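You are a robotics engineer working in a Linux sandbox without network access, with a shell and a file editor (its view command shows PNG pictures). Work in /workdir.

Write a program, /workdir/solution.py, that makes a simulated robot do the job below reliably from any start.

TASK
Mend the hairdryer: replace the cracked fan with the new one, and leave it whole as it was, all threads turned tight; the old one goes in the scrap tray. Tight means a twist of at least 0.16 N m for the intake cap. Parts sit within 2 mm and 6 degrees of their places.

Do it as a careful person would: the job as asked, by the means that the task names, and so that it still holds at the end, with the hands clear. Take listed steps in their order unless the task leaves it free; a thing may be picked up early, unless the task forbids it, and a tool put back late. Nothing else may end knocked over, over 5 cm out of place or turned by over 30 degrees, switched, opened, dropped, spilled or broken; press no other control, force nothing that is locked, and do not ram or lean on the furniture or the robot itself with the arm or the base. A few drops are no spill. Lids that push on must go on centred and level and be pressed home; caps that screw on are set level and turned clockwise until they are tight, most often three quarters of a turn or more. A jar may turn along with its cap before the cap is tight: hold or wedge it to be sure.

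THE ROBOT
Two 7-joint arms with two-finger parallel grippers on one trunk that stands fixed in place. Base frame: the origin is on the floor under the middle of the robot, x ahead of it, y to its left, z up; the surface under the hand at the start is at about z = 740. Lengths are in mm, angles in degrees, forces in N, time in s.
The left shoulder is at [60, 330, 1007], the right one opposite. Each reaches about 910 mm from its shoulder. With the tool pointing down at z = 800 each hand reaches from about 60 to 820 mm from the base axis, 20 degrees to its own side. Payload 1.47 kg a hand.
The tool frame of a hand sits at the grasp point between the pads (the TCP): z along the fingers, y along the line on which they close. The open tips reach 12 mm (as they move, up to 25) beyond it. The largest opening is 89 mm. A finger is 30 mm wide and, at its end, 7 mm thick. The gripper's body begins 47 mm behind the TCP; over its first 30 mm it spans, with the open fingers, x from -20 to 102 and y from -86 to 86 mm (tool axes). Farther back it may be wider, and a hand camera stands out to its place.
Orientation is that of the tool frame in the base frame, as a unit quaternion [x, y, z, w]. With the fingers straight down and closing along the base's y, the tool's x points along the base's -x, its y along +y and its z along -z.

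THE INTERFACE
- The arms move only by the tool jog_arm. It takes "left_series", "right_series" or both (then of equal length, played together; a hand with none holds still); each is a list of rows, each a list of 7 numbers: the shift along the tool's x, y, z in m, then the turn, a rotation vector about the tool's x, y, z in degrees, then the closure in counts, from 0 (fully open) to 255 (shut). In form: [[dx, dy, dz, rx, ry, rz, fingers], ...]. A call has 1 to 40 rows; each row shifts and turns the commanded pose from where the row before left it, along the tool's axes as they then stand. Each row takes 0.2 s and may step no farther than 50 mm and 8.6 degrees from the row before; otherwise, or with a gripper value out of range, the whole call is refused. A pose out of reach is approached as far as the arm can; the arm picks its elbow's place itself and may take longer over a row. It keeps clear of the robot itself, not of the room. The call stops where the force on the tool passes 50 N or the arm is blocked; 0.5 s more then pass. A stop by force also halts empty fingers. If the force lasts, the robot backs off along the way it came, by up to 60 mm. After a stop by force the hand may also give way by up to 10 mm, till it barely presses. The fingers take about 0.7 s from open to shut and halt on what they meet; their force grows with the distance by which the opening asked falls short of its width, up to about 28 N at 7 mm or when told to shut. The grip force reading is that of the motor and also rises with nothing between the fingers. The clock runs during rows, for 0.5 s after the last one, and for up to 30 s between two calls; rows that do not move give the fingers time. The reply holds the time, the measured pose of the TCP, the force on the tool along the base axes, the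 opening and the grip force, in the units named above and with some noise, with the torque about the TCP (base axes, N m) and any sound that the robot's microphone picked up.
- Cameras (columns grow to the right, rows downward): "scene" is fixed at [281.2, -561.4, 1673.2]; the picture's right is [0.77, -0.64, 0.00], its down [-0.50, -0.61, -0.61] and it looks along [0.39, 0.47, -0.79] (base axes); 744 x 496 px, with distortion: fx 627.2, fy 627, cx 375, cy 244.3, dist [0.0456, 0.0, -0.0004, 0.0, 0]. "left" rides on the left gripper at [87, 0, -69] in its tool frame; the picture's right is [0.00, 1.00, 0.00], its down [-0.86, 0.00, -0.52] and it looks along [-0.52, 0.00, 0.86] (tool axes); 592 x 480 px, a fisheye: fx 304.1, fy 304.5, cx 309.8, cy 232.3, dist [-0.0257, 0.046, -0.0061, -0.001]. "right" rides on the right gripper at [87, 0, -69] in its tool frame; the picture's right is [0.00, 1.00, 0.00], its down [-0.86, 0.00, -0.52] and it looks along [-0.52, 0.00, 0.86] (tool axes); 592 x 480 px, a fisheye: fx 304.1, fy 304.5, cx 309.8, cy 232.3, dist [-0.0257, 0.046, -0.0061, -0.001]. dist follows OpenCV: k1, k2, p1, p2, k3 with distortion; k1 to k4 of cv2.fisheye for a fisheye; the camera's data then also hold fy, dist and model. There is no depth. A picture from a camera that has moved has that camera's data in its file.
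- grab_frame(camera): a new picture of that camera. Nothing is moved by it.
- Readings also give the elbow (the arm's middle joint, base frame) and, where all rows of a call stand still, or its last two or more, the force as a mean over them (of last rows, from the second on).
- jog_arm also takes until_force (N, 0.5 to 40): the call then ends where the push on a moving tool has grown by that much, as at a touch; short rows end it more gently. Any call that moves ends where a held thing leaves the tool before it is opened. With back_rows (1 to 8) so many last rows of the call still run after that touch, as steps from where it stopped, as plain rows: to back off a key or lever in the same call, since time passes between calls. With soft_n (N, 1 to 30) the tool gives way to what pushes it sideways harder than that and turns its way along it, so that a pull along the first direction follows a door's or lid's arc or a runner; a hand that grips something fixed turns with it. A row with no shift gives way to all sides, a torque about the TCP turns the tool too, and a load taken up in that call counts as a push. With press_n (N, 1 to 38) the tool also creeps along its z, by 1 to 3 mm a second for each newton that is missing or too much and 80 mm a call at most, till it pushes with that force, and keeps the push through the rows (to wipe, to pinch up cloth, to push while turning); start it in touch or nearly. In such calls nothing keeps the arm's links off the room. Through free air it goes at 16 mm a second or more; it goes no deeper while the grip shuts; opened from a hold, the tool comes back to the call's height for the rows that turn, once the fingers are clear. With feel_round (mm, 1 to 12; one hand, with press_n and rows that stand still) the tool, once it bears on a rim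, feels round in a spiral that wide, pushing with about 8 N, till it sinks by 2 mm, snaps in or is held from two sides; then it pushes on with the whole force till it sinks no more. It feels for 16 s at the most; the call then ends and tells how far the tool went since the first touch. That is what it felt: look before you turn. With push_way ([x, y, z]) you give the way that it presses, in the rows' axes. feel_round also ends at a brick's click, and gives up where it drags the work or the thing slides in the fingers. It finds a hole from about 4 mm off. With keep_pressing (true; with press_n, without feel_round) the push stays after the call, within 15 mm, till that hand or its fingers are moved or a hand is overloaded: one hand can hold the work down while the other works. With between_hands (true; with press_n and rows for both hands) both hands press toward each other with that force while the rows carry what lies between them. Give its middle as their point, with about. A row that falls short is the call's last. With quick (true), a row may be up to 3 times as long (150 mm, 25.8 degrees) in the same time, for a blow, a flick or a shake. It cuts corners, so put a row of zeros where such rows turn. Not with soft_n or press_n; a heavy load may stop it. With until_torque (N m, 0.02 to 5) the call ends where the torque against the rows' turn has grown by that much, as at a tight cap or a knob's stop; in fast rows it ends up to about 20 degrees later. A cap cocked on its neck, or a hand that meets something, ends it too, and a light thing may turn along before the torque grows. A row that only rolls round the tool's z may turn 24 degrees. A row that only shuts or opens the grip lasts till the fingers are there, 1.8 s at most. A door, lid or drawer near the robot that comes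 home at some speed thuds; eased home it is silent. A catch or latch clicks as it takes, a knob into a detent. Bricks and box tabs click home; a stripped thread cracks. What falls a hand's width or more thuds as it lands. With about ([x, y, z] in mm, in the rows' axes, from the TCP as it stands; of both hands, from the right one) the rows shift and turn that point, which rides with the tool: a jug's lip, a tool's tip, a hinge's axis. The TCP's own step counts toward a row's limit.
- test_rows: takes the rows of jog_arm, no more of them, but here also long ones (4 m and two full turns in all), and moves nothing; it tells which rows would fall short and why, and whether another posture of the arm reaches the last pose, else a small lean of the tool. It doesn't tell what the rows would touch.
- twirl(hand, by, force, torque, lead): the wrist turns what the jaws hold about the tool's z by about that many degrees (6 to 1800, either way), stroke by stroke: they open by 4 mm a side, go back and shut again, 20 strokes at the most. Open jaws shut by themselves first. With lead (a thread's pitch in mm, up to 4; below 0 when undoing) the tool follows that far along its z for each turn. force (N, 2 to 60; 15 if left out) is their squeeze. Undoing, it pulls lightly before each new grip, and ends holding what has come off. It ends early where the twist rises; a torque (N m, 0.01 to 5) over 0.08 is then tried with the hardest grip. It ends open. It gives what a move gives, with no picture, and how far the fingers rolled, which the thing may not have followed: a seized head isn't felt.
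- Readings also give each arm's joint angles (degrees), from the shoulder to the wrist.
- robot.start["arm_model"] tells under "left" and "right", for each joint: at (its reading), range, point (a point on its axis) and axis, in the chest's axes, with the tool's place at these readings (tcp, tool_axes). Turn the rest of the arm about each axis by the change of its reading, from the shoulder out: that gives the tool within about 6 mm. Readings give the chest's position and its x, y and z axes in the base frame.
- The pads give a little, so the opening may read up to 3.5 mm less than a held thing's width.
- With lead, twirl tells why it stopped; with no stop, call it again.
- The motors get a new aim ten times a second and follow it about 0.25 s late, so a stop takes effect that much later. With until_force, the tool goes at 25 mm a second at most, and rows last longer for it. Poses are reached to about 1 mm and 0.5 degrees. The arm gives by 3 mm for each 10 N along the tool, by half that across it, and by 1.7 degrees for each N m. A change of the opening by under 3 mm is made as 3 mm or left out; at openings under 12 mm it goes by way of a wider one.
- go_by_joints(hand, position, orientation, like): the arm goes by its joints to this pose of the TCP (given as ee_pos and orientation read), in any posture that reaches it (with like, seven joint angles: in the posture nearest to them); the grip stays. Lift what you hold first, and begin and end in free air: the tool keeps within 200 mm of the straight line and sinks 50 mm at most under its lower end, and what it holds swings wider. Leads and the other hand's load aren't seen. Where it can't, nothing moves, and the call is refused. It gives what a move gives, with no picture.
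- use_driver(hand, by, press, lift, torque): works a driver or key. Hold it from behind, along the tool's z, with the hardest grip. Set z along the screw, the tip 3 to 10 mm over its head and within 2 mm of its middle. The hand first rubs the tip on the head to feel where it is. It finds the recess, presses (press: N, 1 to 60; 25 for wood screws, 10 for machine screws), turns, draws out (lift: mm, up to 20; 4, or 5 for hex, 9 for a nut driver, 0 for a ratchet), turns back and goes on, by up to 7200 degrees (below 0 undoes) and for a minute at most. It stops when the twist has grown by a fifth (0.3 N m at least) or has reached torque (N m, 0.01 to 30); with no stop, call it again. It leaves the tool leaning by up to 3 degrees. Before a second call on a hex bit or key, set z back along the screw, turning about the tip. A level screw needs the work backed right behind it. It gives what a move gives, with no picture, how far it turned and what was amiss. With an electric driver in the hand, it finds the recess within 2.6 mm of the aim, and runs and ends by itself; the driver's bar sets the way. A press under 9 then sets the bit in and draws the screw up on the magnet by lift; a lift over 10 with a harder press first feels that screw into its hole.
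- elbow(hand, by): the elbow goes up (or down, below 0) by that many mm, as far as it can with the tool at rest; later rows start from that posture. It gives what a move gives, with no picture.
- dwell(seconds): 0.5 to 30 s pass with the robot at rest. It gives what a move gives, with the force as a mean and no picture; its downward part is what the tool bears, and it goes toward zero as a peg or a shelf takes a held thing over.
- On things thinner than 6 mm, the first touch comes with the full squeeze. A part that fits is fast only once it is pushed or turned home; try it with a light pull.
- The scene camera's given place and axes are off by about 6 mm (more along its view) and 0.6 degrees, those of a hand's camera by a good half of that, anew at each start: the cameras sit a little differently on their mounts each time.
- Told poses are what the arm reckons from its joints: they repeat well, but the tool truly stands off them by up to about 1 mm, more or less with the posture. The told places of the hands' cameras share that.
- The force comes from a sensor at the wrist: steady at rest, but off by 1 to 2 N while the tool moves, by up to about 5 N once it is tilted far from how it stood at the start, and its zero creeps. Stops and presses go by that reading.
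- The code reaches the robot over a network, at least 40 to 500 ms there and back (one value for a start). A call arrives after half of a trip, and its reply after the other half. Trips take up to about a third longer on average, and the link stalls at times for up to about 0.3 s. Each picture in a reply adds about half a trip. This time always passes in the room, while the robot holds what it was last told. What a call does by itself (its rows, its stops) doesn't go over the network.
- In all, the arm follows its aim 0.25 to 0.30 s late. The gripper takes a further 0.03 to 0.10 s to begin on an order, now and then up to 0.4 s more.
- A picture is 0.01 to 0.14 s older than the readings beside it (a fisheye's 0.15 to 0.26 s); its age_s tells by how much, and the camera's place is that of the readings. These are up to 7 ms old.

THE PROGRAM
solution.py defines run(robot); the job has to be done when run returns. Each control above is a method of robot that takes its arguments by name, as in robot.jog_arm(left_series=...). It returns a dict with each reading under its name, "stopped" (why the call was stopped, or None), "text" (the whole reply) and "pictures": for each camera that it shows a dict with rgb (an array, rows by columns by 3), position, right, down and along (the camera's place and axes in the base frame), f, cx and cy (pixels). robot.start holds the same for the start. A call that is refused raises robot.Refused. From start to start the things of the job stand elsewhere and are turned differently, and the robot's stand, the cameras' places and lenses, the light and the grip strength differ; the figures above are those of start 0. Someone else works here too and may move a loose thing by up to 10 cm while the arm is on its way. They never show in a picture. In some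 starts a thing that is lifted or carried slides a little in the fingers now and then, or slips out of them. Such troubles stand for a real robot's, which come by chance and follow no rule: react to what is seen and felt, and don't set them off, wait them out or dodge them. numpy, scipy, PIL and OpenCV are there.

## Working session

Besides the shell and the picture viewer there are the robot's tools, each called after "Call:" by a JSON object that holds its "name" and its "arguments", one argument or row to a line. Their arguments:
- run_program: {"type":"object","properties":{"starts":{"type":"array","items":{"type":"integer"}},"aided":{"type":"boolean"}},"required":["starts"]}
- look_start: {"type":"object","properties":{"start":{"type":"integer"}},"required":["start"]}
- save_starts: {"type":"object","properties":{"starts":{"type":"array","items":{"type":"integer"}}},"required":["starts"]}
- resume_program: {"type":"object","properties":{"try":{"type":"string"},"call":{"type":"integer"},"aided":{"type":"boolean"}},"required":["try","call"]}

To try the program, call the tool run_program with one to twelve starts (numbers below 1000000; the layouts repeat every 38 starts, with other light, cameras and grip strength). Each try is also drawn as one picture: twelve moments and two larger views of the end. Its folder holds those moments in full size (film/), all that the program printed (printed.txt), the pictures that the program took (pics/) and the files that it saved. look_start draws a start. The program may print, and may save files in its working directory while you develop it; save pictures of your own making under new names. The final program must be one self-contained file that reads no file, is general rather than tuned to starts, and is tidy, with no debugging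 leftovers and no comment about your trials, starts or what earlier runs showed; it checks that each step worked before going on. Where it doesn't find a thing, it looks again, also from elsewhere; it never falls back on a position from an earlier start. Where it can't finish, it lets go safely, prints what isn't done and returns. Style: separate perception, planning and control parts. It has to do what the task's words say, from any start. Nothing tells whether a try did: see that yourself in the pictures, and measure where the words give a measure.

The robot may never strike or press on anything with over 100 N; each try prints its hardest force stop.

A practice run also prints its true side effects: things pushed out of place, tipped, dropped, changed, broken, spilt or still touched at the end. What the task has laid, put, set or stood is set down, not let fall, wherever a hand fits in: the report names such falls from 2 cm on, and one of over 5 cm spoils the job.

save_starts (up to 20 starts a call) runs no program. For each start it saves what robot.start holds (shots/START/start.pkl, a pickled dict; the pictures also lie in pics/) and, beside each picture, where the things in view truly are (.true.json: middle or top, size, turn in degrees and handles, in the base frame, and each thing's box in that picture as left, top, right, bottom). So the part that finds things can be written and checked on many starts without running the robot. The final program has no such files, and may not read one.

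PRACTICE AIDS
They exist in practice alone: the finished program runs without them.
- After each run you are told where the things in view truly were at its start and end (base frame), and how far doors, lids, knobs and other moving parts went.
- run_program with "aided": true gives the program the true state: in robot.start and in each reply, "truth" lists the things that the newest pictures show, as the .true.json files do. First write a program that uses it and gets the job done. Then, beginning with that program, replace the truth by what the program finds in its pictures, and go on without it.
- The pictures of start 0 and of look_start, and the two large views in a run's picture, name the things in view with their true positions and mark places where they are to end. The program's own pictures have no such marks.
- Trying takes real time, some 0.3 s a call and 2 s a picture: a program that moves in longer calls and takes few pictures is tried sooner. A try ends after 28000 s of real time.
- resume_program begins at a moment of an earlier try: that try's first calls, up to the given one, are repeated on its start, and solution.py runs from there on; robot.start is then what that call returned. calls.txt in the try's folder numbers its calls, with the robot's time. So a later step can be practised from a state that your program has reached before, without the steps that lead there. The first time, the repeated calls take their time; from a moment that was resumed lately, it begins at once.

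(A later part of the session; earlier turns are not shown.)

View /tmp/m.png

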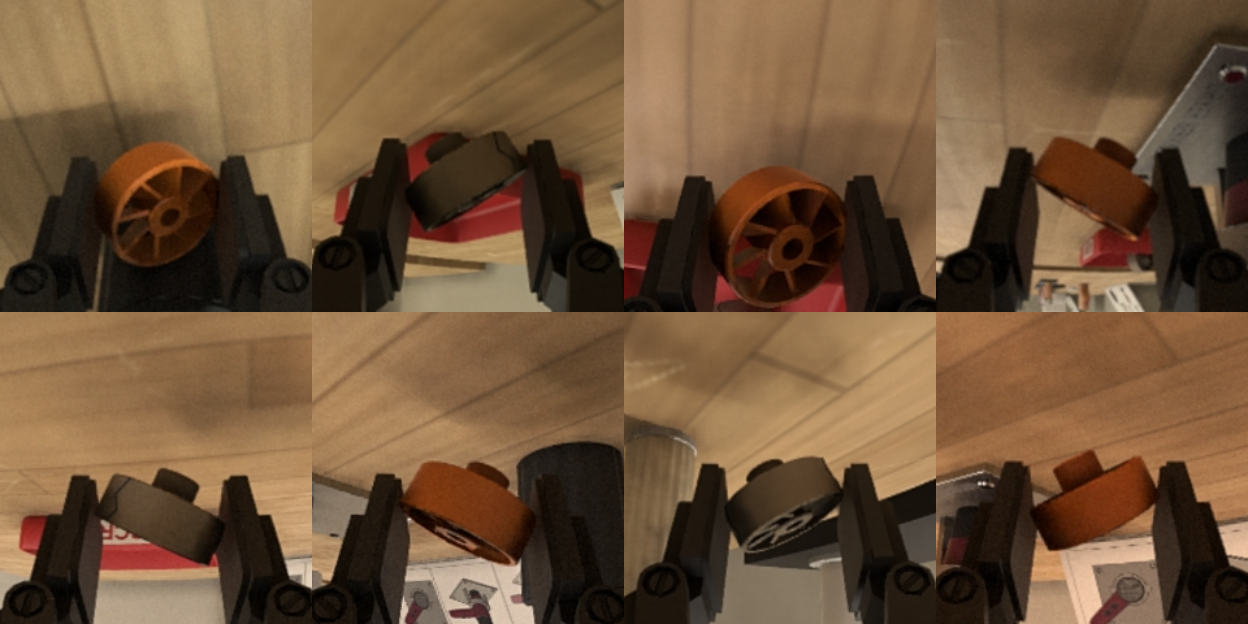

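```bash
cd /workdir/dev; wc -l main.py; sed -n 1,420p main.py
```

```text
1301 main.py
"""Mend a hairdryer that stands nose down in a service stand: swap its cracked fan.

From the top, the dryer carries a screwed intake cap, a fan guard (with the lint
screen and the air filter on its pin) and the fan, which sits on the motor shaft.
Lengths are in mm, angles in degrees, forces in N; all in the robot's base frame.
"""
from contextlib import suppress
from dataclasses import dataclass, field

import cv2
import numpy as np
from scipy import ndimage
from scipy.optimize import least_squares
from scipy.spatial.transform import Rotation

TABLE = 740.0
TIGHT = 0.24   # N m that the wrist has to read on the cap: the 0.16 asked for, and a margin
HOME = 0.34    # N m at which the hand stops turning the cap
TRAY_SIZE = (150.0, 120.0)
UP = np.array([0.0, 0.0, 1.0])
DOWN = Rotation.from_quat([0, 1, 0, 0])    # the tool, pointing down
CAMERA_AT = np.array([86.7, 0.0, -69.7])   # in the tool's frame
FINGER_TIP = 24                            # how far the tips reach beyond the TCP round a part
DEBUG = []


@dataclass
class Pose:
    """A place and an orientation."""
    place: np.ndarray
    turn: Rotation = field(default_factory=Rotation.identity)

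    def apply(self, points):
        return self.place + points @ self.turn.as_matrix().T

    def inverse(self):
        return Pose(-self.turn.inv().apply(self.place), self.turn.inv())

    def __mul__(self, other):
        return Pose(self.apply(other.place), self.turn * other.turn)

    @property
    def tilt(self):
        return np.degrees(np.arccos(np.clip(self.turn.apply(UP)[2], -1, 1)))

    @property
    def rest(self):
        """The tilt, to the nearest quarter turn."""
        return 90 * round(self.tilt / 90)


def circle(radius, count):
    angle = np.linspace(0, 2 * np.pi, count, endpoint=False)
    return radius * np.c_[np.cos(angle), np.sin(angle), np.zeros(count)]


# ---------------------------------------------------------------------------
# Perception: cameras and colours
# ---------------------------------------------------------------------------

class View:
    """A hand camera's picture, with the camera placed by the tool's reading and a mount."""

    def __init__(self, picture, tool, opening, mount=None):
        self.lens = picture
        self.tool, self.opening = tool, opening
        self.told_axes = np.array([picture["right"], picture["down"], picture["along"]], float).T
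        self.set_mount(np.zeros(6) if mount is None else mount)
        self.rgb = balance(picture["rgb"])
        self.masks = colour_masks(self.rgb)
        self.edges = edge_field(self.rgb)

    def set_mount(self, mount):
        """`mount` corrects the nominal camera: a shift and a rotation vector, in its own axes."""
        self.origin = self.tool.apply(CAMERA_AT) + self.told_axes @ mount[:3]
        self.axes = self.told_axes @ Rotation.from_rotvec(mount[3:], degrees=True).as_matrix()

    def _bend(self, angle):
        k = self.lens["dist"]
        a2 = angle * angle
        return angle * (1 + a2 * (k[0] + a2 * (k[1] + a2 * (k[2] + a2 * k[3]))))

    def project(self, points):
        c = (points - self.origin) @ self.axes
        side = np.maximum(np.hypot(c[..., 0], c[..., 1]), 1e-9)
        scale = self._bend(np.minimum(np.arctan2(side, c[..., 2]), 1.6)) / side
        return np.stack([self.lens["cx"] + self.lens["f"] * c[..., 0] * scale,
                         self.lens["cy"] + self.lens["fy"] * c[..., 1] * scale], -1)

    def on_plane(self, pixels, z):
        """Where the rays through these pixels meet the level plane at height z."""
        pixels = np.asarray(pixels, float)
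        x = (pixels[..., 0] - self.lens["cx"]) / self.lens["f"]
        y = (pixels[..., 1] - self.lens["cy"]) / self.lens["fy"]
        bent = np.maximum(np.hypot(x, y), 1e-9)
        angles = np.linspace(0, 1.6, 800)
        angle = np.interp(bent, self._bend(angles), angles)
        rays = np.stack([x * np.sin(angle) / bent, y * np.sin(angle) / bent, np.cos(angle)], -1) @ self.axes.T
        return self.origin + rays * ((z - self.origin[2]) / np.minimum(rays[..., 2:], -1e-3))

    def shows(self, points):
        """Which points fall inside the picture, above the gripper's body."""
        x, y = np.moveaxis(self.project(points), -1, 0)
        return (x > 3) & (x < 588) & (y > 3) & (y < 432) & (np.hypot(x - self.lens["cx"], y - self.lens["cy"]) < 325)

    def sample(self, image, points):
        return sample(image, self.project(points))


def sample(image, pixels):
    """Interpolated values of an image at an array of pixels; zero outside of it."""
    flat = pixels.reshape(-1, 2).astype(np.float32)
    count = len(flat)
    flat = np.pad(flat, ((0, -count % 1024), (0, 0))).reshape(-1, 1024, 2)
    values = cv2.remap(image.astype(np.float32, copy=False), flat, None, cv2.INTER_LINEAR)
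    return values.reshape((-1,) + image.shape[2:])[:count].reshape(pixels.shape[:-1] + image.shape[2:])


def balance(rgb):
    """Scale the channels so that the wooden table, which fills most of a picture, reads 1."""
    rgb = rgb.astype(np.float32) + 6
    top = rgb[:rgb.shape[0] * 3 // 5:3, ::3].reshape(-1, 3)
    warm = top[(top[:, 0] > 1.05 * top[:, 1]) & (top[:, 1] > 1.12 * top[:, 2]) & (top[:, 1] > 45)]
    return rgb / np.median(warm if len(warm) > 500 else top, axis=0)


def colour_masks(rgb):
    """Masks of the colours that matter, from log ratios against the table's wood."""
    r, g, b = np.log(cv2.GaussianBlur(rgb, (0, 0), 1.0)).transpose(2, 0, 1)
    red, yellow = r - g, g - b
    wood = (np.abs(red) < 0.12) & (np.abs(yellow) < 0.17) & (g > -0.55) & (g < 0.45)
    return {"wood": wood,
            "other": ~wood,
            "orange": (red > 0.22) & (yellow > 0.1),
            "red": (red > 0.5) & (yellow > -0.37) & (yellow < 0),
            "magenta": (red > 0.3) & (yellow < -0.37),
            "blue": (red < -0.32) & (yellow < -0.33),
            "dark": (np.abs(red) < 0.27) & (yellow < 0.1) & (g < -0.55)}


def calibrate(views):
    """Find a hand camera's mount: the one under which the table's grain agrees in all views."""
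    middle = np.mean([v.tool.place[:2] for v in views], axis=0)
    span = np.arange(-260.0, 261.0)
    grid = np.stack([*np.meshgrid(middle[0] + span, middle[1] + span), np.full((521, 521), TABLE)], -1)
    spread = np.array([4, 4, 4, 0.5, 0.5, 0.5, 0.2, 0.2])
    state = np.zeros(8)

    def grain(view):
        wood = view.sample(view.masks["wood"], grid) > 0.5
        grey = np.log(np.maximum(view.sample(view.rgb[..., 1], grid), 0.05))
        blur = lambda s: cv2.GaussianBlur(grey * wood, (0, 0), s) / (cv2.GaussianBlur(wood * 1.0, (0, 0), s) + 1e-6)
        image = np.clip(128 + 1500 * (blur(1.2) - blur(7)) * wood, 0, 255).astype(np.uint8)
        return image, ndimage.binary_erosion(ndimage.binary_closing(wood, iterations=3), iterations=16)

    def gaps(state, pairs):
        for view in views:
            view.set_mount(state[:6])
        slope = np.radians(state[6:])

        def on_table(view, pixels):
            level = view.on_plane(pixels, TABLE)
            return view.on_plane(pixels, TABLE + ((level[:, :2] - middle) @ slope)[:, None])[:, :2]
        return np.vstack([on_table(a, pa) - on_table(b, pb) for a, pa, b, pb in pairs])

    for scale in (2.0, 0.6, 0.3):
        maps = [grain(view) for view in views]
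        pairs = []
        for i, j in zip(*np.triu_indices(len(views), 1)):
            both = (maps[i][1] & maps[j][1]).astype(np.uint8)
            here = cv2.goodFeaturesToTrack(maps[i][0], 80, 0.03, 14, mask=both, blockSize=15)
            if here is None:
                continue
            flow = dict(winSize=(31, 31), maxLevel=2 if scale > 1 else 0)
            there = cv2.calcOpticalFlowPyrLK(maps[i][0], maps[j][0], here, None, **flow)[0]
            back = cv2.calcOpticalFlowPyrLK(maps[j][0], maps[i][0], there, None, **flow)[0]
            good = np.linalg.norm(back - here, axis=2)[:, 0] < 0.7
            ends = [np.c_[p[good, 0] + middle + span[0], np.full(good.sum(), TABLE)] for p in (here, there)]
            pairs.append((views[i], views[i].project(ends[0]), views[j], views[j].project(ends[1])))
        if sum(len(pair[1]) for pair in pairs) < 30:
            return None
        state = least_squares(lambda s: np.r_[gaps(s, pairs).ravel() / scale, s / spread], state, loss="cauchy").x
        agreeing = np.count_nonzero(np.linalg.norm(gaps(state, pairs), axis=1) < 1.0)
    DEBUG.append((state, agreeing, sum(len(pair[1]) for pair in pairs), np.median(np.linalg.norm(gaps(state, pairs), axis=1))))
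    return state[:6] if agreeing >= 30 else None


@dataclass(frozen=True)
class Shape:
    """A turned part, with heights from its foot."""
    solids: tuple   # (inner radius, outer radius, bottom, top)
    rings: tuple    # circular edges that show in a picture: (radius, height)


CAP = Shape(((0, 28.6, 0, 66), (0, 25, 66, 72)), ((28.6, 0), (28, 69), (26.2, 71), (24.7, 72)))
GUARD = Shape(((0, 23.5, 0, 30), (0, 20.2, 30, 56)), ((23.5, 0), (20.5, 31), (20.3, 41), (20.1, 56), (6.2, 56)))
FAN = Shape(((0, 18.8, 0, 13.6), (0, 7, 0, 21.7)),
            ((18.8, 0.4), (18.8, 13.6), (17.3, 14), (7, 21.7), (3.2, 22), (17.3, 0), (7, 0), (3.2, 0)))
MOTOR = Shape(((0, 21, -6, 0), (0, 2.7, 0, 20)), ((21, 0),))


def edge_field(rgb):
    """Edge strength and direction (as a doubled angle), each edge scaled to a peak of about 1."""
    smooth = cv2.GaussianBlur(rgb, (0, 0), 0.7)
    dx, dy = (cv2.Scharr(smooth, cv2.CV_32F, *order) / 32 for order in ((1, 0), (0, 1)))
    xx, yy, xy = (dx * dx).sum(2), (dy * dy).sum(2), (dx * dy).sum(2)
    floor = (0.012 + 0.035 * cv2.blur(smooth.mean(2), (5, 5))) ** 2
    scale = cv2.dilate(xx + yy, np.ones((5, 5))) + floor
    return np.dstack([xx - yy, 2 * xy]) / scale[..., None]


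def behind_gripper(view, points):
    """Which of these points the hand's own fingers hide from its camera."""
    to_tool = view.tool.inverse()
    eye = to_tool.apply(view.origin)
    rays = to_tool.apply(points) - eye
    hidden = np.zeros(points.shape[:-1], bool)
    for x in (15.0, 0.0, -15.0):
        along = (x - eye[0]) / np.minimum(rays[..., 0], -1e-3)
        y, z = (eye[k] + along * rays[..., k] for k in (1, 2))
        outside = np.abs(y) - view.opening / 2
        hidden |= (along < 1) & (z < 25) & (outside > -0.5) & (outside < 14 + 1.2 * np.maximum(-z - 5, 0))
    return hidden


def outline(view, shape, pose):
    """Points on the edges of a shape that a view can see, in the shape's frame, and their tangents."""
    eye = pose.inverse().apply(view.origin)
    points, tangents = [], []
    for radius, height in shape.rings:
        ring = circle(1, int(20 + 2 * radius))
        points.append(radius * ring + UP * height)
        tangents.append(np.cross(UP, ring))
    for _, radius, bottom, top in shape.solids:
        if np.hypot(*eye[:2]) > 1.3 * radius:
            heights = np.arange(bottom + 2, top - 1, 3.0)
            for side in (-1, 1):
                angle = np.arctan2(eye[1], eye[0]) + side * np.arccos(radius / np.hypot(*eye[:2])) + 0 * heights
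                points.append(np.c_[radius * np.cos(angle), radius * np.sin(angle), heights])
                tangents.append(np.tile(UP, (len(heights), 1)))
    points, tangents = np.vstack(points), np.vstack(tangents)
    rays = (eye - points) / np.linalg.norm(eye - points, axis=1, keepdims=True)
    path = points[:, None] + rays[:, None] * np.arange(1.0, 80.0)[:, None]
    across, height = np.hypot(path[..., 0], path[..., 1]), path[..., 2]
    hidden = behind_gripper(view, pose.apply(points)) | ~view.shows(pose.apply(points))
    for inner, outer, bottom, top in shape.solids:
        hidden |= ((across > inner - 0.01) & (across < outer - 0.3) & (height > bottom) & (height < top - 0.3)).any(1)
    return points[~hidden], tangents[~hidden]


def fit(view, shape, pose, spread):
    """Move a shape till its outline lies on a picture's edges; returns its pose and the match, up to 1.

    `spread` is how far off `pose` may be: shifts along and turns about its own x, y, z and x, y.
    """
    random = np.random.default_rng(0)
    spread = np.array(spread, float)
    middle = UP * np.mean([height for _, height in shape.rings])
    mean, cover = np.zeros(5), np.diag(spread ** 2)

    def moved(states):
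        turn = Rotation.from_rotvec(np.c_[states[:, 3:], np.zeros(len(states))], degrees=True)
        return states[:, :3] + middle - turn.apply(middle), turn

    for _ in range(14):
        shifts, turns = moved(mean[None])
        found = pose * Pose(shifts[0], turns[0])
        points, tangents = outline(view, shape, found)
        if len(points) < 25:
            return pose, 0.0
        here = view.project(found.apply(points))
        step = view.project(found.apply(points + 0.1 * tangents)) - here
        doubled = 2 * np.arctan2(step[:, 1], step[:, 0]) + np.pi
        states = random.multivariate_normal(mean, cover, 300, method="eigh")
        states[0] = mean
        shifts, turns = moved(states)
        pixels = view.project(pose.apply(shifts[:, None] + points @ turns.as_matrix().transpose(0, 2, 1)))
        scatter = np.sqrt(np.mean((pixels - here) ** 2))
        edges = view.edges if scatter < 2 else cv2.GaussianBlur(view.edges, (0, 0), scatter / 4)
        values = sample(edges, pixels)
        match = (values[..., 0] * np.cos(doubled) + values[..., 1] * np.sin(doubled)).mean(1)
        elite = states[np.argsort(-match)[:24]]
        mean, cover = elite[:12].mean(0), 1.2 * np.cov(elite.T) + 0.15 * cover
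    return found, float(match[0])


@dataclass(eq=False)
class Part:
    name: str
    shape: Shape
    colour: str
    grip: float         # the TCP's height over its foot when it is held
    seat: float         # its foot's height in its place on the dryer
    entry: float        # its foot's height when it just clears what is under it there
    pose: Pose = None   # of its foot; None while it is held or lost
    handled: bool = False

    @property
    def width(self):
        return 2 * max(solid[1] for solid in self.shape.solids)

    @property
    def gape(self):
        """The opening with which the fingers go round it."""
        return self.width + 27

    @property
    def overlap(self):
        """How much of its side lies between the fingers, and so how far it can slide while it is still held."""
        return self.shape.solids[0][3] - (self.grip - FINGER_TIP)

    @property
    def height(self):
        return max(solid[3] for solid in self.shape.solids)

    @property
    def middle(self):
        return self.pose.apply(UP * self.height / 2)

    @property
    def top(self):
        tilt = np.radians(self.pose.tilt)
        return self.middle[2] + (self.height * abs(np.cos(tilt)) + self.width * np.sin(tilt)) / 2

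    def rise(self, rest):
        """The height of its middle over the floor when it stands (rest 0), lies (90) or stands on its head (180)."""
        return (self.width if abs(rest) == 90 else self.height) / 2

    def resting(self, place, rest=0, heading=0):
        """Its pose when it rests over this place of a floor."""
        turn = Rotation.from_euler("yz", [rest, heading], degrees=True)
        return Pose(place + UP * self.rise(rest), turn) * Pose(-UP * self.height / 2)


def right_way_round(view, cap, pose):
    """The cap's outline fits either way round; but its top is a light mesh and its foot a black hollow."""
    eye = pose.inverse().apply(view.origin)
    end = UP * (cap.height if eye[2] > cap.height / 2 else 0)
    if abs(eye[2] - cap.height / 2) - cap.height / 2 < 0.3 * np.linalg.norm(eye - end):
        return pose
    face = pose.apply(end + np.vstack([circle(radius, 24) for radius in (5, 10, 15, 19)]))
    if not view.shows(face).all() or (view.sample(view.rgb[..., 1], face).mean() > 0.3) == (end[2] > 0):
        return pose
    return pose * Pose(UP * cap.height, DOWN)


def recognise(view, part, guess, spread):
    """Fit a part near a guess: its pose and match if both outline and colour agree, else None and 0."""
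    pose, match = fit(view, part.shape, guess, spread)
    if match < 0.26:
        return None, 0.0
    corners = np.rint(view.project(pose.apply(outline(view, part.shape, pose)[0]))).astype(np.int32)
    inside = cv2.fillConvexPoly(np.zeros(view.rgb.shape[:2], np.uint8), cv2.convexHull(corners), 1) > 0
    return (pose, match) if view.masks[part.colour][inside].mean() > 0.25 else (None, 0.0)


def locate(view, part, guess, by, tilt=0):
    """Recognise a part that rests on a floor, within about this distance and tilt of a guess."""
    spread = [0, by, by, 1.5 * by, 0] if guess.rest == 90 else [by, by, 0, tilt, tilt]
    pose, match = recognise(view, part, guess, spread)
    return right_way_round(view, part, pose) if pose and part.shape is CAP else pose, match


def best(matches):
    """Of (pose, match) pairs, the one with the highest match."""
    return max(matches, key=lambda pair: pair[1], default=(None, 0.0))


def match_in_fingers(view, part, held):
    """The pose of a part that was held at a pose, and may have slid down from there; None if it doesn't show."""
    pose, match = recognise(view, part, held, [2.5, 0.7, 4, 1, 3])
    if match < 0.38:
        slid = [Pose(held.place - UP * slide, held.turn) for slide in np.arange(6, part.overlap + 2, 8)]
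        pose = best([(pose, 1.1 * match)] + [recognise(view, part, guess, [5, 1, 5, 2, 8]) for guess in slid])[0]
    return pose


def blobs(view, part):
    """Rough places of the patches that have a part's colour and about its size."""
    mask = cv2.morphologyEx(view.masks[part.colour].astype(np.uint8), cv2.MORPH_CLOSE, np.ones((5, 5)))
    for contour in cv2.findContours(mask, cv2.RETR_LIST, cv2.CHAIN_APPROX_SIMPLE)[0]:
        moments = cv2.moments(cv2.convexHull(contour))
        if moments["m00"] > 60:
            pixel = np.array([moments["m10"], moments["m01"]]) / moments["m00"]
            place = view.on_plane(pixel, TABLE + 0.7 * part.height)
            area = moments["m00"] * (np.linalg.norm(place - view.origin) / view.lens["f"]) ** 2
            if 0.2 < area / part.width ** 2 < 3 and view.shows(place) and not behind_gripper(view, place):
                yield place


# ---------------------------------------------------------------------------
# Perception: the table seen from above
# ---------------------------------------------------------------------------

CELL = 5.0
GRID = np.stack(np.meshgrid(np.arange(150, 1000, CELL), np.arange(-700, 700, CELL), indexing="ij"), -1)


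def at(chart, places):
    """The values of a chart on GRID at these places."""
    index = np.rint((places[..., :2] - GRID[0, 0]) / CELL).astype(int)
    return chart[tuple(np.clip(index[..., k], 0, chart.shape[k] - 1) for k in (0, 1))]


def distances(place):
    return np.linalg.norm(GRID - place[:2], axis=-1)


def disc(radius):
    size = 2 * int(round(radius / CELL)) + 1
    return cv2.getStructuringElement(cv2.MORPH_ELLIPSE, (size, size))


def votes(views, z, *colours):
    """For each cell at height z: how many views show each of these colours there."""
    points = np.dstack([GRID, np.full(GRID.shape[:2], z)])
    counts = np.zeros((len(colours),) + GRID.shape[:2], np.float32)
    for view in views:
        pixels, clear = view.project(points), view.shows(points) & ~behind_gripper(view, points)
        counts += [clear * sample(view.masks[colour], pixels) for colour in colours]
```

```bash
cd /workdir/dev; sed -n 420,860p main.py
```

```text
        counts += [clear * sample(view.masks[colour], pixels) for colour in colours]
    return counts


def peak(chart, kernel):
    """The place where a chart's mean under a kernel is highest, and that mean."""
    mean = cv2.filter2D(chart, -1, kernel.astype(np.float32) / kernel.sum(), borderType=cv2.BORDER_CONSTANT)
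    return GRID[mean >= mean.max() - 1e-3][0].copy(), float(mean.max())


def find_dryer(views, cap):
    """The axis of the dryer: a magenta body under the black cap."""
    low, high = votes(views, TABLE + 95, "magenta", "wood"), votes(views, TABLE + 155, "dark", "wood")
    place = peak(np.minimum(low[0] - low[1], high[0] - high[1]), disc(25))[0]
    pose = best(locate(view, cap, Pose(np.r_[place, cap.seat]), 6) for view in views)[0]
    return pose.place[:2] if pose else None


def find_tray(views):
    """The middle of the red scrap tray."""
    red, wood = votes(views, TABLE + 18, "red", "wood")
    most, middle = 0.3, None
    for angle in range(0, 180, 15):
        corners = cv2.boxPoints(((20, 20), tuple(np.array(TRAY_SIZE) / CELL), angle))
        kernel = cv2.fillConvexPoly(np.zeros((41, 41), np.uint8), np.rint(corners).astype(np.int32), 1)
        place, count = peak(red - wood, kernel)
        if count > most:
            most, middle = count, place
    return middle


def chart_table(views):
    """Where the table is bare, and the height of what stands on it."""
    wood, other = votes(views, TABLE, "wood", "other")
    bare = ndimage.binary_opening((wood > 1.5) | (wood > other), disc(10))
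    for view in views:
        pixels = np.stack(np.meshgrid(*map(np.arange, view.rgb.shape[1::-1])), -1)
        view.masks["raised"] = view.masks["magenta"] | (view.masks["other"] & at(bare, view.on_plane(pixels, TABLE)))
    heights = np.where(bare, TABLE, TABLE + 4).astype(np.float32)
    for z in np.arange(TABLE + 8, TABLE + 125, 8):
        wood, raised = votes(views, z, "wood", "raised")
        solid = ndimage.binary_opening((wood < 0.5) & (raised > 1.5), np.ones((2, 2)))
        heights[ndimage.binary_dilation(solid)] = z + 6
    # What hides a broad stretch of the table is the instruction card, which leans back from its foot.
    broad = ndimage.binary_erosion(~bare, disc(90), border_value=1) & (GRID[..., 0] > 600)
    broad = ndimage.binary_dilation(broad, disc(10), iterations=11, mask=~bare)
    lean = cv2.dilate(np.cumsum(broad, axis=0).astype(np.float32), np.ones((1, 11))) * CELL * 2.2
    return bare, np.maximum(heights, TABLE + np.minimum(lean, 275))


class Bench:
    """What is known of the table: its fixed things, the tray and the parts."""

    def __init__(self, views, axis, tray, parts):
        self.bare, self.fixed = chart_table(views)
        self.axis, self.tray, self.parts = axis, tray, parts
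        self.tried = []   # grasps made or attempted; a new attempt prefers another
        self.fixed[distances(axis) < 34] = TABLE + 140
        self.fixed[distances(axis) < 10] = TABLE + 160

    def in_tray(self, place):
        return np.linalg.norm(place[:2] - self.tray) < 60

    def floor(self, place):
        """The point of the table, or of the tray's floor or the stand's plate, under a place."""
        return np.r_[place[:2], TABLE + (4 if self.in_tray(place) or not at(self.bare, place) else 0)]

    def erase(self, part):
        """Take a loose part out of the chart of fixed things."""
        under = (distances(part.middle) < part.width / 2 + 14) & (self.fixed < TABLE + 50)
        self.bare[under], self.fixed[under] = True, TABLE

    def on_dryer(self, part):
        return part.pose.place[2] > TABLE + 100

    def possible(self, view, part, place):
        """Whether a lost part may be at a place, which is not in line with another part of its colour."""
        ray = (place - view.origin) / np.linalg.norm(place - view.origin)
        alike = [other for other in self.parts if other is not part and other.pose and other.colour == part.colour]
        return (300 < place[0] < 900 and abs(place[1]) < 600 and np.linalg.norm(place[:2] - self.axis) > 50
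                and at(self.fixed, place) < TABLE + 130
                and all(np.linalg.norm(np.cross(other.middle - place, ray)) > 0.7 * other.width for other in alike))

    def identify(self, view, part, place):
        """The best match for a part at about this place; one that has been handled may lean or have tipped over."""
        floor = self.floor(place)
        guesses = [(part.resting(floor), 0, 1.0)]
        if part.handled:
            propped = floor + UP * 0.08 * part.width
            guesses += [(part.resting(floor, 180), 0, 0.95), (part.resting(propped), 15, 0.75),
                        (part.resting(propped, 180), 15, 0.82)]
            guesses += [(part.resting(floor, 90, heading), 0, 0.85) for heading in range(0, 360, 30)]
        matches = []
        for guess, tilt, odds in guesses:
            pose, match = locate(view, part, guess, 0.18 * part.width, tilt)
            if pose and self.possible(view, part, pose.apply(UP * part.height / 2)):
                matches.append((pose, match * odds))
        LOG("identify", part.name, place.round(), *[f"{p.tilt:.0f}:{m:.2f}" for p, m in sorted(matches, key=lambda x: -x[1])[:4]])
        return best(matches)

    def search(self, view, part):
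        """The matches for a part anywhere on the table in a view."""
        return [self.identify(view, part, place) for place in blobs(view, part) if self.possible(view, part, place)]

    def heights(self, margin=0, without=None):
        """The chart of everything, each thing widened by a margin."""
        chart = self.fixed.copy()
        rim = distances(self.tray)
        chart[(rim > 55) & (rim < 97)] = np.maximum(chart[(rim > 55) & (rim < 97)], TABLE + 28)
        chart[rim <= 55] = TABLE + 4
        for part in self.parts:
            if part.pose and part is not without:
                ends = part.pose.apply(np.outer([0, 0.5, 1], UP * part.height))
                under = np.min([distances(end) for end in ends], axis=0) < part.width / 2 + 2
                chart[under] = np.maximum(chart[under], part.top)
        return cv2.dilate(chart, disc(margin))


# ---------------------------------------------------------------------------
# Planning: stances, free spots and routes
# ---------------------------------------------------------------------------

SIDE = {"left": 1, "right": -1}
ROLLS = range(30, 335, 15)
EASY_ROLL = 45
LEANS = (-30, 60)   # how far the tool can lean near the table, camera down and camera up
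GREAT_LEAN = 26


@dataclass
class Stance:
    """A tool pose, with a yaw that counts whole turns so that the wrist stays within its range."""
    place: np.ndarray
    yaw: float
    lean: Rotation = field(default_factory=Rotation.identity)

    @property
    def pose(self):
        return Pose(self.place, Rotation.from_euler("z", self.yaw, degrees=True) * DOWN * self.lean)

    def shifted(self, by):
        return Stance(self.place + by, self.yaw, self.lean)

    def at_height(self, z):
        return self.shifted(UP * (z - self.place[2]))

    def unleaned(self):
        """The same stance without a great lean, which would bend the wrist the wrong way in a turn."""
        return Stance(self.place, self.yaw) if self.lean.magnitude() > np.radians(GREAT_LEAN) else self

    def toward(self, other, share):
        lean = self.lean * Rotation.from_rotvec((self.lean.inv() * other.lean).as_rotvec() * share)
        return Stance(self.place + (other.place - self.place) * share, self.yaw + (other.yaw - self.yaw) * share, lean)

    def steps_to(self, other, step):
        turn = abs(other.yaw - self.yaw) + np.degrees((self.lean.inv() * other.lean).magnitude())
        count = int(np.ceil(max(np.linalg.norm(other.place - self.place) / step, turn / 8)))
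        return [self.toward(other, (k + 1) / count) for k in range(count)]


def shoulder(hand):
    return np.array([60.0, 330.0 * SIDE[hand], 1007.0])


def yaw_for(hand, place, roll):
    """The yaw at which the wrist is rolled this far from the line to the shoulder; it rolls from 25 to 335."""
    x, y = place[:2] - shoulder(hand)[:2]
    return np.degrees(np.arctan2(y, x)) + SIDE[hand] * roll


def upright(hand, place, roll=EASY_ROLL):
    return Stance(np.array(place, float), yaw_for(hand, np.array(place), roll))


def lookouts(hand):
    """Stances that overlook a hand's half of the table from several sides; it rests at the first."""
    return [upright(hand, (x, y * SIDE[hand], TABLE + z), roll) for x, y, z, roll in
            ((480, 420, 290, 45), (570, 260, 260, 35), (540, 120, 260, 115), (480, 190, 300, 185))]


def reaches(hand, stance):
    """Whether a stance is in easy reach; the tool may lean far sideways, but not along the arm."""
    wrist = stance.pose.apply(-230 * UP) - shoulder(hand)
    out = stance.place[:2] - shoulder(hand)[:2]
    along = stance.pose.turn.apply(UP)[:2] @ out / np.linalg.norm(out)
    return (np.linalg.norm(wrist) < 708 and np.hypot(*wrist[:2]) > 270 and abs(along) < 0.42
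            and stance.place[1] * SIDE[hand] > -170)


def hull(opening):
    """Points on the undersides of the fingers, the gripper, its camera and the wrist, in the tool's frame."""
    half = opening / 2
    faces = [(-15, 15, half, half + 8, FINGER_TIP), (-15, 15, half, half + 18, 5), (-12, 12, half, half + 42, -25),
             (-24, 24, 0, 60, -47), (50, 104, 0, 20, -47), (-70, 122, 0, 24, -95), (-45, 45, 0, 50, -100),
             (-55, 55, 0, 25, -150), (-25, 25, 0, 55, -150), (-70, 70, 0, 60, -230)]
    spaced = lambda low, high: np.linspace(low, high, int((high - low) / 14) + 2)
    return np.array([(x, side * y, z) for x0, x1, y0, y1, z in faces
                     for x in spaced(x0, x1) for y in spaced(y0, y1) for side in (-1, 1)])


def clearance(chart, points, stance):
    """How far these points of the hand stay above a chart."""
    places = stance.pose.apply(points)
    return (places[:, 2] - at(chart, places)).min()


def roomiest(bench, hand, part, choices):
    """Of (stance, cost) choices for a hand round a part: the one with the most room for its cost, and its merit."""
    points = np.vstack([hull(part.gape), hull(part.width + 8)])
    charts = {margin: bench.heights(margin, without=part) for margin in (0, 5, 10, 15, 20, 30)}
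    charts[-20] = cv2.erode(charts[0], disc(5)) - 8   # a last resort: the chart errs on the safe side
    rated = []
    for stance, cost in choices:
        if reaches(hand, stance) and reaches(hand, stance.unleaned().shifted(UP * (part.height + 45))):
            rated += [(stance, room - cost) for room in charts if clearance(charts[room], points, stance) > -0.5]
    return max(rated, key=lambda item: item[1], default=(None, -np.inf))


def plan_look(bench, hands, part):
    """The hand and stance for a close, unhindered look at a loose part's end face; earlier hands are preferred."""
    wide, narrow, points = bench.heights(30), bench.heights(without=part), hull(89)
    choices = []
    for rank, hand in enumerate(hands):
        out = part.middle[:2] - shoulder(hand)[:2]
        spot = np.r_[shoulder(hand)[:2] + out * min(1, 650 / np.linalg.norm(out)), TABLE + 90]
        for roll in range(EASY_ROLL, 335, 45):
            stance = upright(hand, spot, roll)
            stance = stance.shifted(UP * max(0, 20 - clearance(wide, points, stance)))
            sight = np.linspace(part.middle, stance.pose.apply(CAMERA_AT), 20)
            ray = part.pose.turn.inv().apply(sight[-1] - sight[0])
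            cost = np.linalg.norm(ray) - 0.7 * abs(ray[2]) + 15 * np.sum(at(narrow, sight) > sight[:, 2])
            if reaches(hand, stance):
                choices.append((cost + 0.15 * roll + 80 * rank, hand, stance))
    return min(choices, key=lambda choice: choice[0], default=(0, None, None))[1:]


def slant(hold):
    """The angle by which a held part's top is turned from the wrist toward the camera."""
    x, _, z = hold.turn.apply(UP)
    return np.degrees(np.arctan2(x, -z))


def next_rest(hold):
    """The most upright way in which a held part can be put down."""
    return next((rest for rest in (0, 90, -90, 180) if LEANS[0] - 8 < slant(hold) - rest < LEANS[1] + 8), -180)


def plan_grasp(bench, hand, part):
    """The stance in which to take a loose part. The tool leans for reach or room, or to turn a tipped part up."""
    tipped = part.pose.rest
    floor = part.middle - UP * part.rise(tipped)
    rolls = ROLLS
    if tipped == 90:
        x, y, _ = part.pose.turn.apply(UP)
        along = (np.degrees(np.arctan2(y, x)) - yaw_for(hand, floor, 0)) * SIDE[hand] % 180
        rolls = [roll for roll in (along, along + 180) if 30 <= roll <= 330]
    choices = []
    for lean in (0, -12, 12, -24, 24, 45) + (LEANS[:1] if tipped else ()):
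        sin, cos = abs(np.sin(np.radians(lean))), np.cos(np.radians(lean))
        if tipped:
            pad, height = np.array([0, 0, 10]), max(part.rise(tipped), 14 * cos + 15 * sin + 2)
        else:
            pad, height = np.array([-lean / 3, 0, FINGER_TIP]), part.grip - FINGER_TIP + (15 - abs(lean) / 3) * sin
        for roll in rolls:
            stance = upright(hand, floor + UP * height, roll)
            stance.lean = Rotation.from_euler("y", lean, degrees=True)
            stance = stance.shifted(-stance.pose.turn.apply(pad))
            turns_up = lean in LEANS and abs(next_rest(stance.pose.inverse() * part.pose)) < tipped
            cost = -22 if turns_up else 15 + abs(lean) / 2 if lean else 0
            cost += 20 * sum(len(stance.steps_to(tried, 10)) < 3 for tried in bench.tried)
            choices.append((stance, cost + 0.06 * abs(roll - EASY_ROLL)))
    return roomiest(bench, hand, part, choices)


def placing(hand, part, hold, place, roll):
    """The stance that rests a held part on a place, upright if its hold allows that."""
    rest = next_rest(hold)
    axis = Rotation.from_euler("y", -rest, degrees=True).apply(-UP)
    lean = Rotation.align_vectors([axis], [hold.turn.apply(UP)])[0]
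    stance = Stance(place + UP * part.rise(rest), yaw_for(hand, place, roll), lean)
    return stance.shifted(-stance.pose.turn.apply(hold.apply(UP * part.height / 2)))


def plan_set_down(bench, hand, part, hold, places):
    """The place, of these, and the roll that give a hand room to set its part down; earlier places are preferred."""
    easy = EASY_ROLL if abs(slant(hold)) < GREAT_LEAN else 90
    lowest = placing(hand, part, hold, 0 * UP, 0).pose.apply(hull(part.gape))[:, 2].min()
    lift = UP * max(0, -lowest)   # leaning fingers may meet the floor before the part does
    ways = [(placing(hand, part, hold, place + lift, roll), 4 * rank + 0.06 * abs(roll - easy), place, roll)
            for rank, place in enumerate(places) for roll in ROLLS]
    chosen = roomiest(bench, hand, part, [way[:2] for way in ways])[0]
    return next((way[2:] for way in ways if way[0] is chosen), None)


def free_spots(bench, hands, near, wanted):
    """Places on the bare table that these hands reach; first those near a place, with the room wanted round them."""
    room = ndimage.distance_transform_edt(bench.heights() <= TABLE) * CELL
    merit = np.where(room > 45, np.minimum(room, wanted) - 0.15 * distances(near), -np.inf)
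    for hand in hands:
        reach, outward = distances(shoulder(hand)), GRID[..., 1] * SIDE[hand]
        merit[(reach < 420) | (reach > 665) | (outward < -130) | (outward > 420)] = -np.inf
    spots = []
    while len(spots) < 12 and np.isfinite(merit.max()):
        spots.append(np.r_[GRID.reshape(-1, 2)[merit.argmax()], TABLE])
        merit[distances(spots[-1]) < 50] = -np.inf
    return spots


def plan_route(chart, points, start, goal, lowest):
    """Stances from start to goal that rise once, over all that is in the way, and come down again."""
    way = [start]
    for stance in (start.unleaned(), goal.unleaned(), goal):
        way += way[-1].at_height(0).steps_to(stance.at_height(0), 25)
    need = np.array([max(stance.place[2] + 20 - clearance(chart, points, stance), lowest) for stance in way])
    need[0], need[-1] = max(need[0], start.place[2]), max(need[-1], goal.place[2])
    need = ndimage.maximum_filter1d(np.minimum(np.maximum.accumulate(need), np.maximum.accumulate(need[::-1])[::-1]), 3)
    return [stance.at_height(z) for stance, z in zip(way, need)] + [goal]


# ---------------------------------------------------------------------------
# Control: one arm
# ---------------------------------------------------------------------------

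class Mishap(Exception):
    """A step went wrong in a way that a new attempt may mend."""


class Stuck(Exception):
    """The job cannot go on."""


class Arm:
    def __init__(self, robot, hand):
        self.robot, self.hand = robot, hand
        self.reply = robot.start
        self.closure = 0
        self.mount = None
        self.load, self.hold = None, None   # the part in the fingers, and its pose in the tool's frame
        self.aim = self.stance()

    def reading(self, name):
        return self.reply[f"{self.hand}_{name}"]

    @property
    def pose(self):
        return Pose(np.array(self.reading("ee_pos"), float), Rotation.from_quat(self.reading("orientation")))

    def stance(self):
        """The measured pose, with the whole turns of its yaw taken from the wrist joint."""
        pose = self.pose
        z, w = (pose.turn * DOWN.inv()).as_quat()[2:]
        wound = yaw_for(self.hand, pose.place, self.reading("joint angles")[6] + 180)
        stance = Stance(pose.place, wound + (np.degrees(2 * np.arctan2(z, w)) - wound + 180) % 360 - 180)
        stance.lean = stance.pose.turn.inv() * pose.turn
        return stance

    def placing(self, place, roll):
        return placing(self.hand, self.load, self.hold, place, roll)

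    def call(self, control, **arguments):
        """Run a control; returns why it stopped, or an empty text."""
        try:
            self.reply = control(**arguments)
        except self.robot.Refused as refusal:
            raise Mishap(f"a move was refused: {refusal}") from refusal
        stopped = self.reply["stopped"] or ""
        TRACE(self, control, arguments)
        if stopped:
            self.aim = self.stance()
        if self.load and ("left the tool" in stopped or self.reading("opening") < self.load.width - 9):
            lost, self.load = self.load, None
            raise Mishap(f"the {lost.name} slipped out of the fingers")
        if self.load and "thud" in str(self.reply.get("heard")):
            raise Mishap("something was heard to fall")
        return stopped

    def jog(self, rows, **options):
        rows = [[*map(float, row), int(self.closure)] for row in rows]
        return self.call(self.robot.jog_arm, **{f"{self.hand}_series": rows}, **options)

    def follow(self, way, step, **options):
        """Move through these stances and come to rest; returns why the arm stopped short, if it did."""
        stances = [self.aim]
        for stance in way:
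            stances += stances[-1].steps_to(stance, step)
        stances += [stances[-1]] * 2
        for first in range(0, len(stances) - 1, 40):
            batch = stances[first:first + 41]
            moves = [a.pose.inverse() * b.pose for a, b in zip(batch, batch[1:])]
            self.aim = batch[-1]
            stopped = self.jog([np.r_[m.place / 1000, m.turn.as_rotvec(degrees=True)] for m in moves], **options)
            if stopped:
                return stopped
        self.aim = self.aim.toward(self.stance(), 0.5 if self.miss(self.aim) < 3 else 1)
        return ""

    def miss(self, stance):
        return np.linalg.norm(self.pose.place - stance.place)

    def move(self, *way, step=25):
        """Move through free air; a small miss, as is left over from pressing on something, is made up for."""
        stopped = self.follow(way, step)
        if not stopped and 5 < self.miss(way[-1]) < 20:
            LOG("correct", self.pose.place, way[-1].place.round())
            stopped = self.follow(way[-1:], step)
        if stopped or self.miss(way[-1]) > 10:
            LOG("short", self.pose.place, way[-1].place.round(), round(way[-1].yaw), way[-1].lean.as_rotvec(degrees=True).round(), self.reading("joint angles"))
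            raise Mishap(stopped or f"the {self.hand} hand fell {self.miss(way[-1]):.0f} mm short")

    def feel(self, stance, force):
        """Move slowly till the tool meets this force; tells whether it did."""
        return bool(self.follow([stance], 2.5, until_force=force))

    def press(self, **search):
        """Bear down lightly on the held part, feeling round for its way if asked to."""
        self.jog(np.zeros((4, 6)), press_n=6, **search)
        self.aim = self.stance()

    def tighten(self, twist):
        """Turn the gripped thing clockwise, a degree at a time, up to a twist; returns the most that was read."""
        slack, most = self.reading("moment")[2], 0.0
        for _ in range(30):
            self.jog([[0, 0, 0, 0, 0, 1], np.zeros(6), np.zeros(6)])
            most = max(most, self.reading("moment")[2] - slack)
            LOG("twist", round(self.reading("moment")[2] - slack, 2))
            if most >= twist:
                break
        self.aim = self.stance()
        return most

    def twirl(self, **arguments):
        stopped = self.call(self.robot.twirl, hand=self.hand, force=30, **arguments)
        self.aim = self.stance()
        return stopped

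    def open(self, width):
        self.load = None
        self.closure = int(np.clip((88.8 - width) / 0.348, 0, 255))
        self.jog(np.zeros((1, 6)))

    def shut(self):
```

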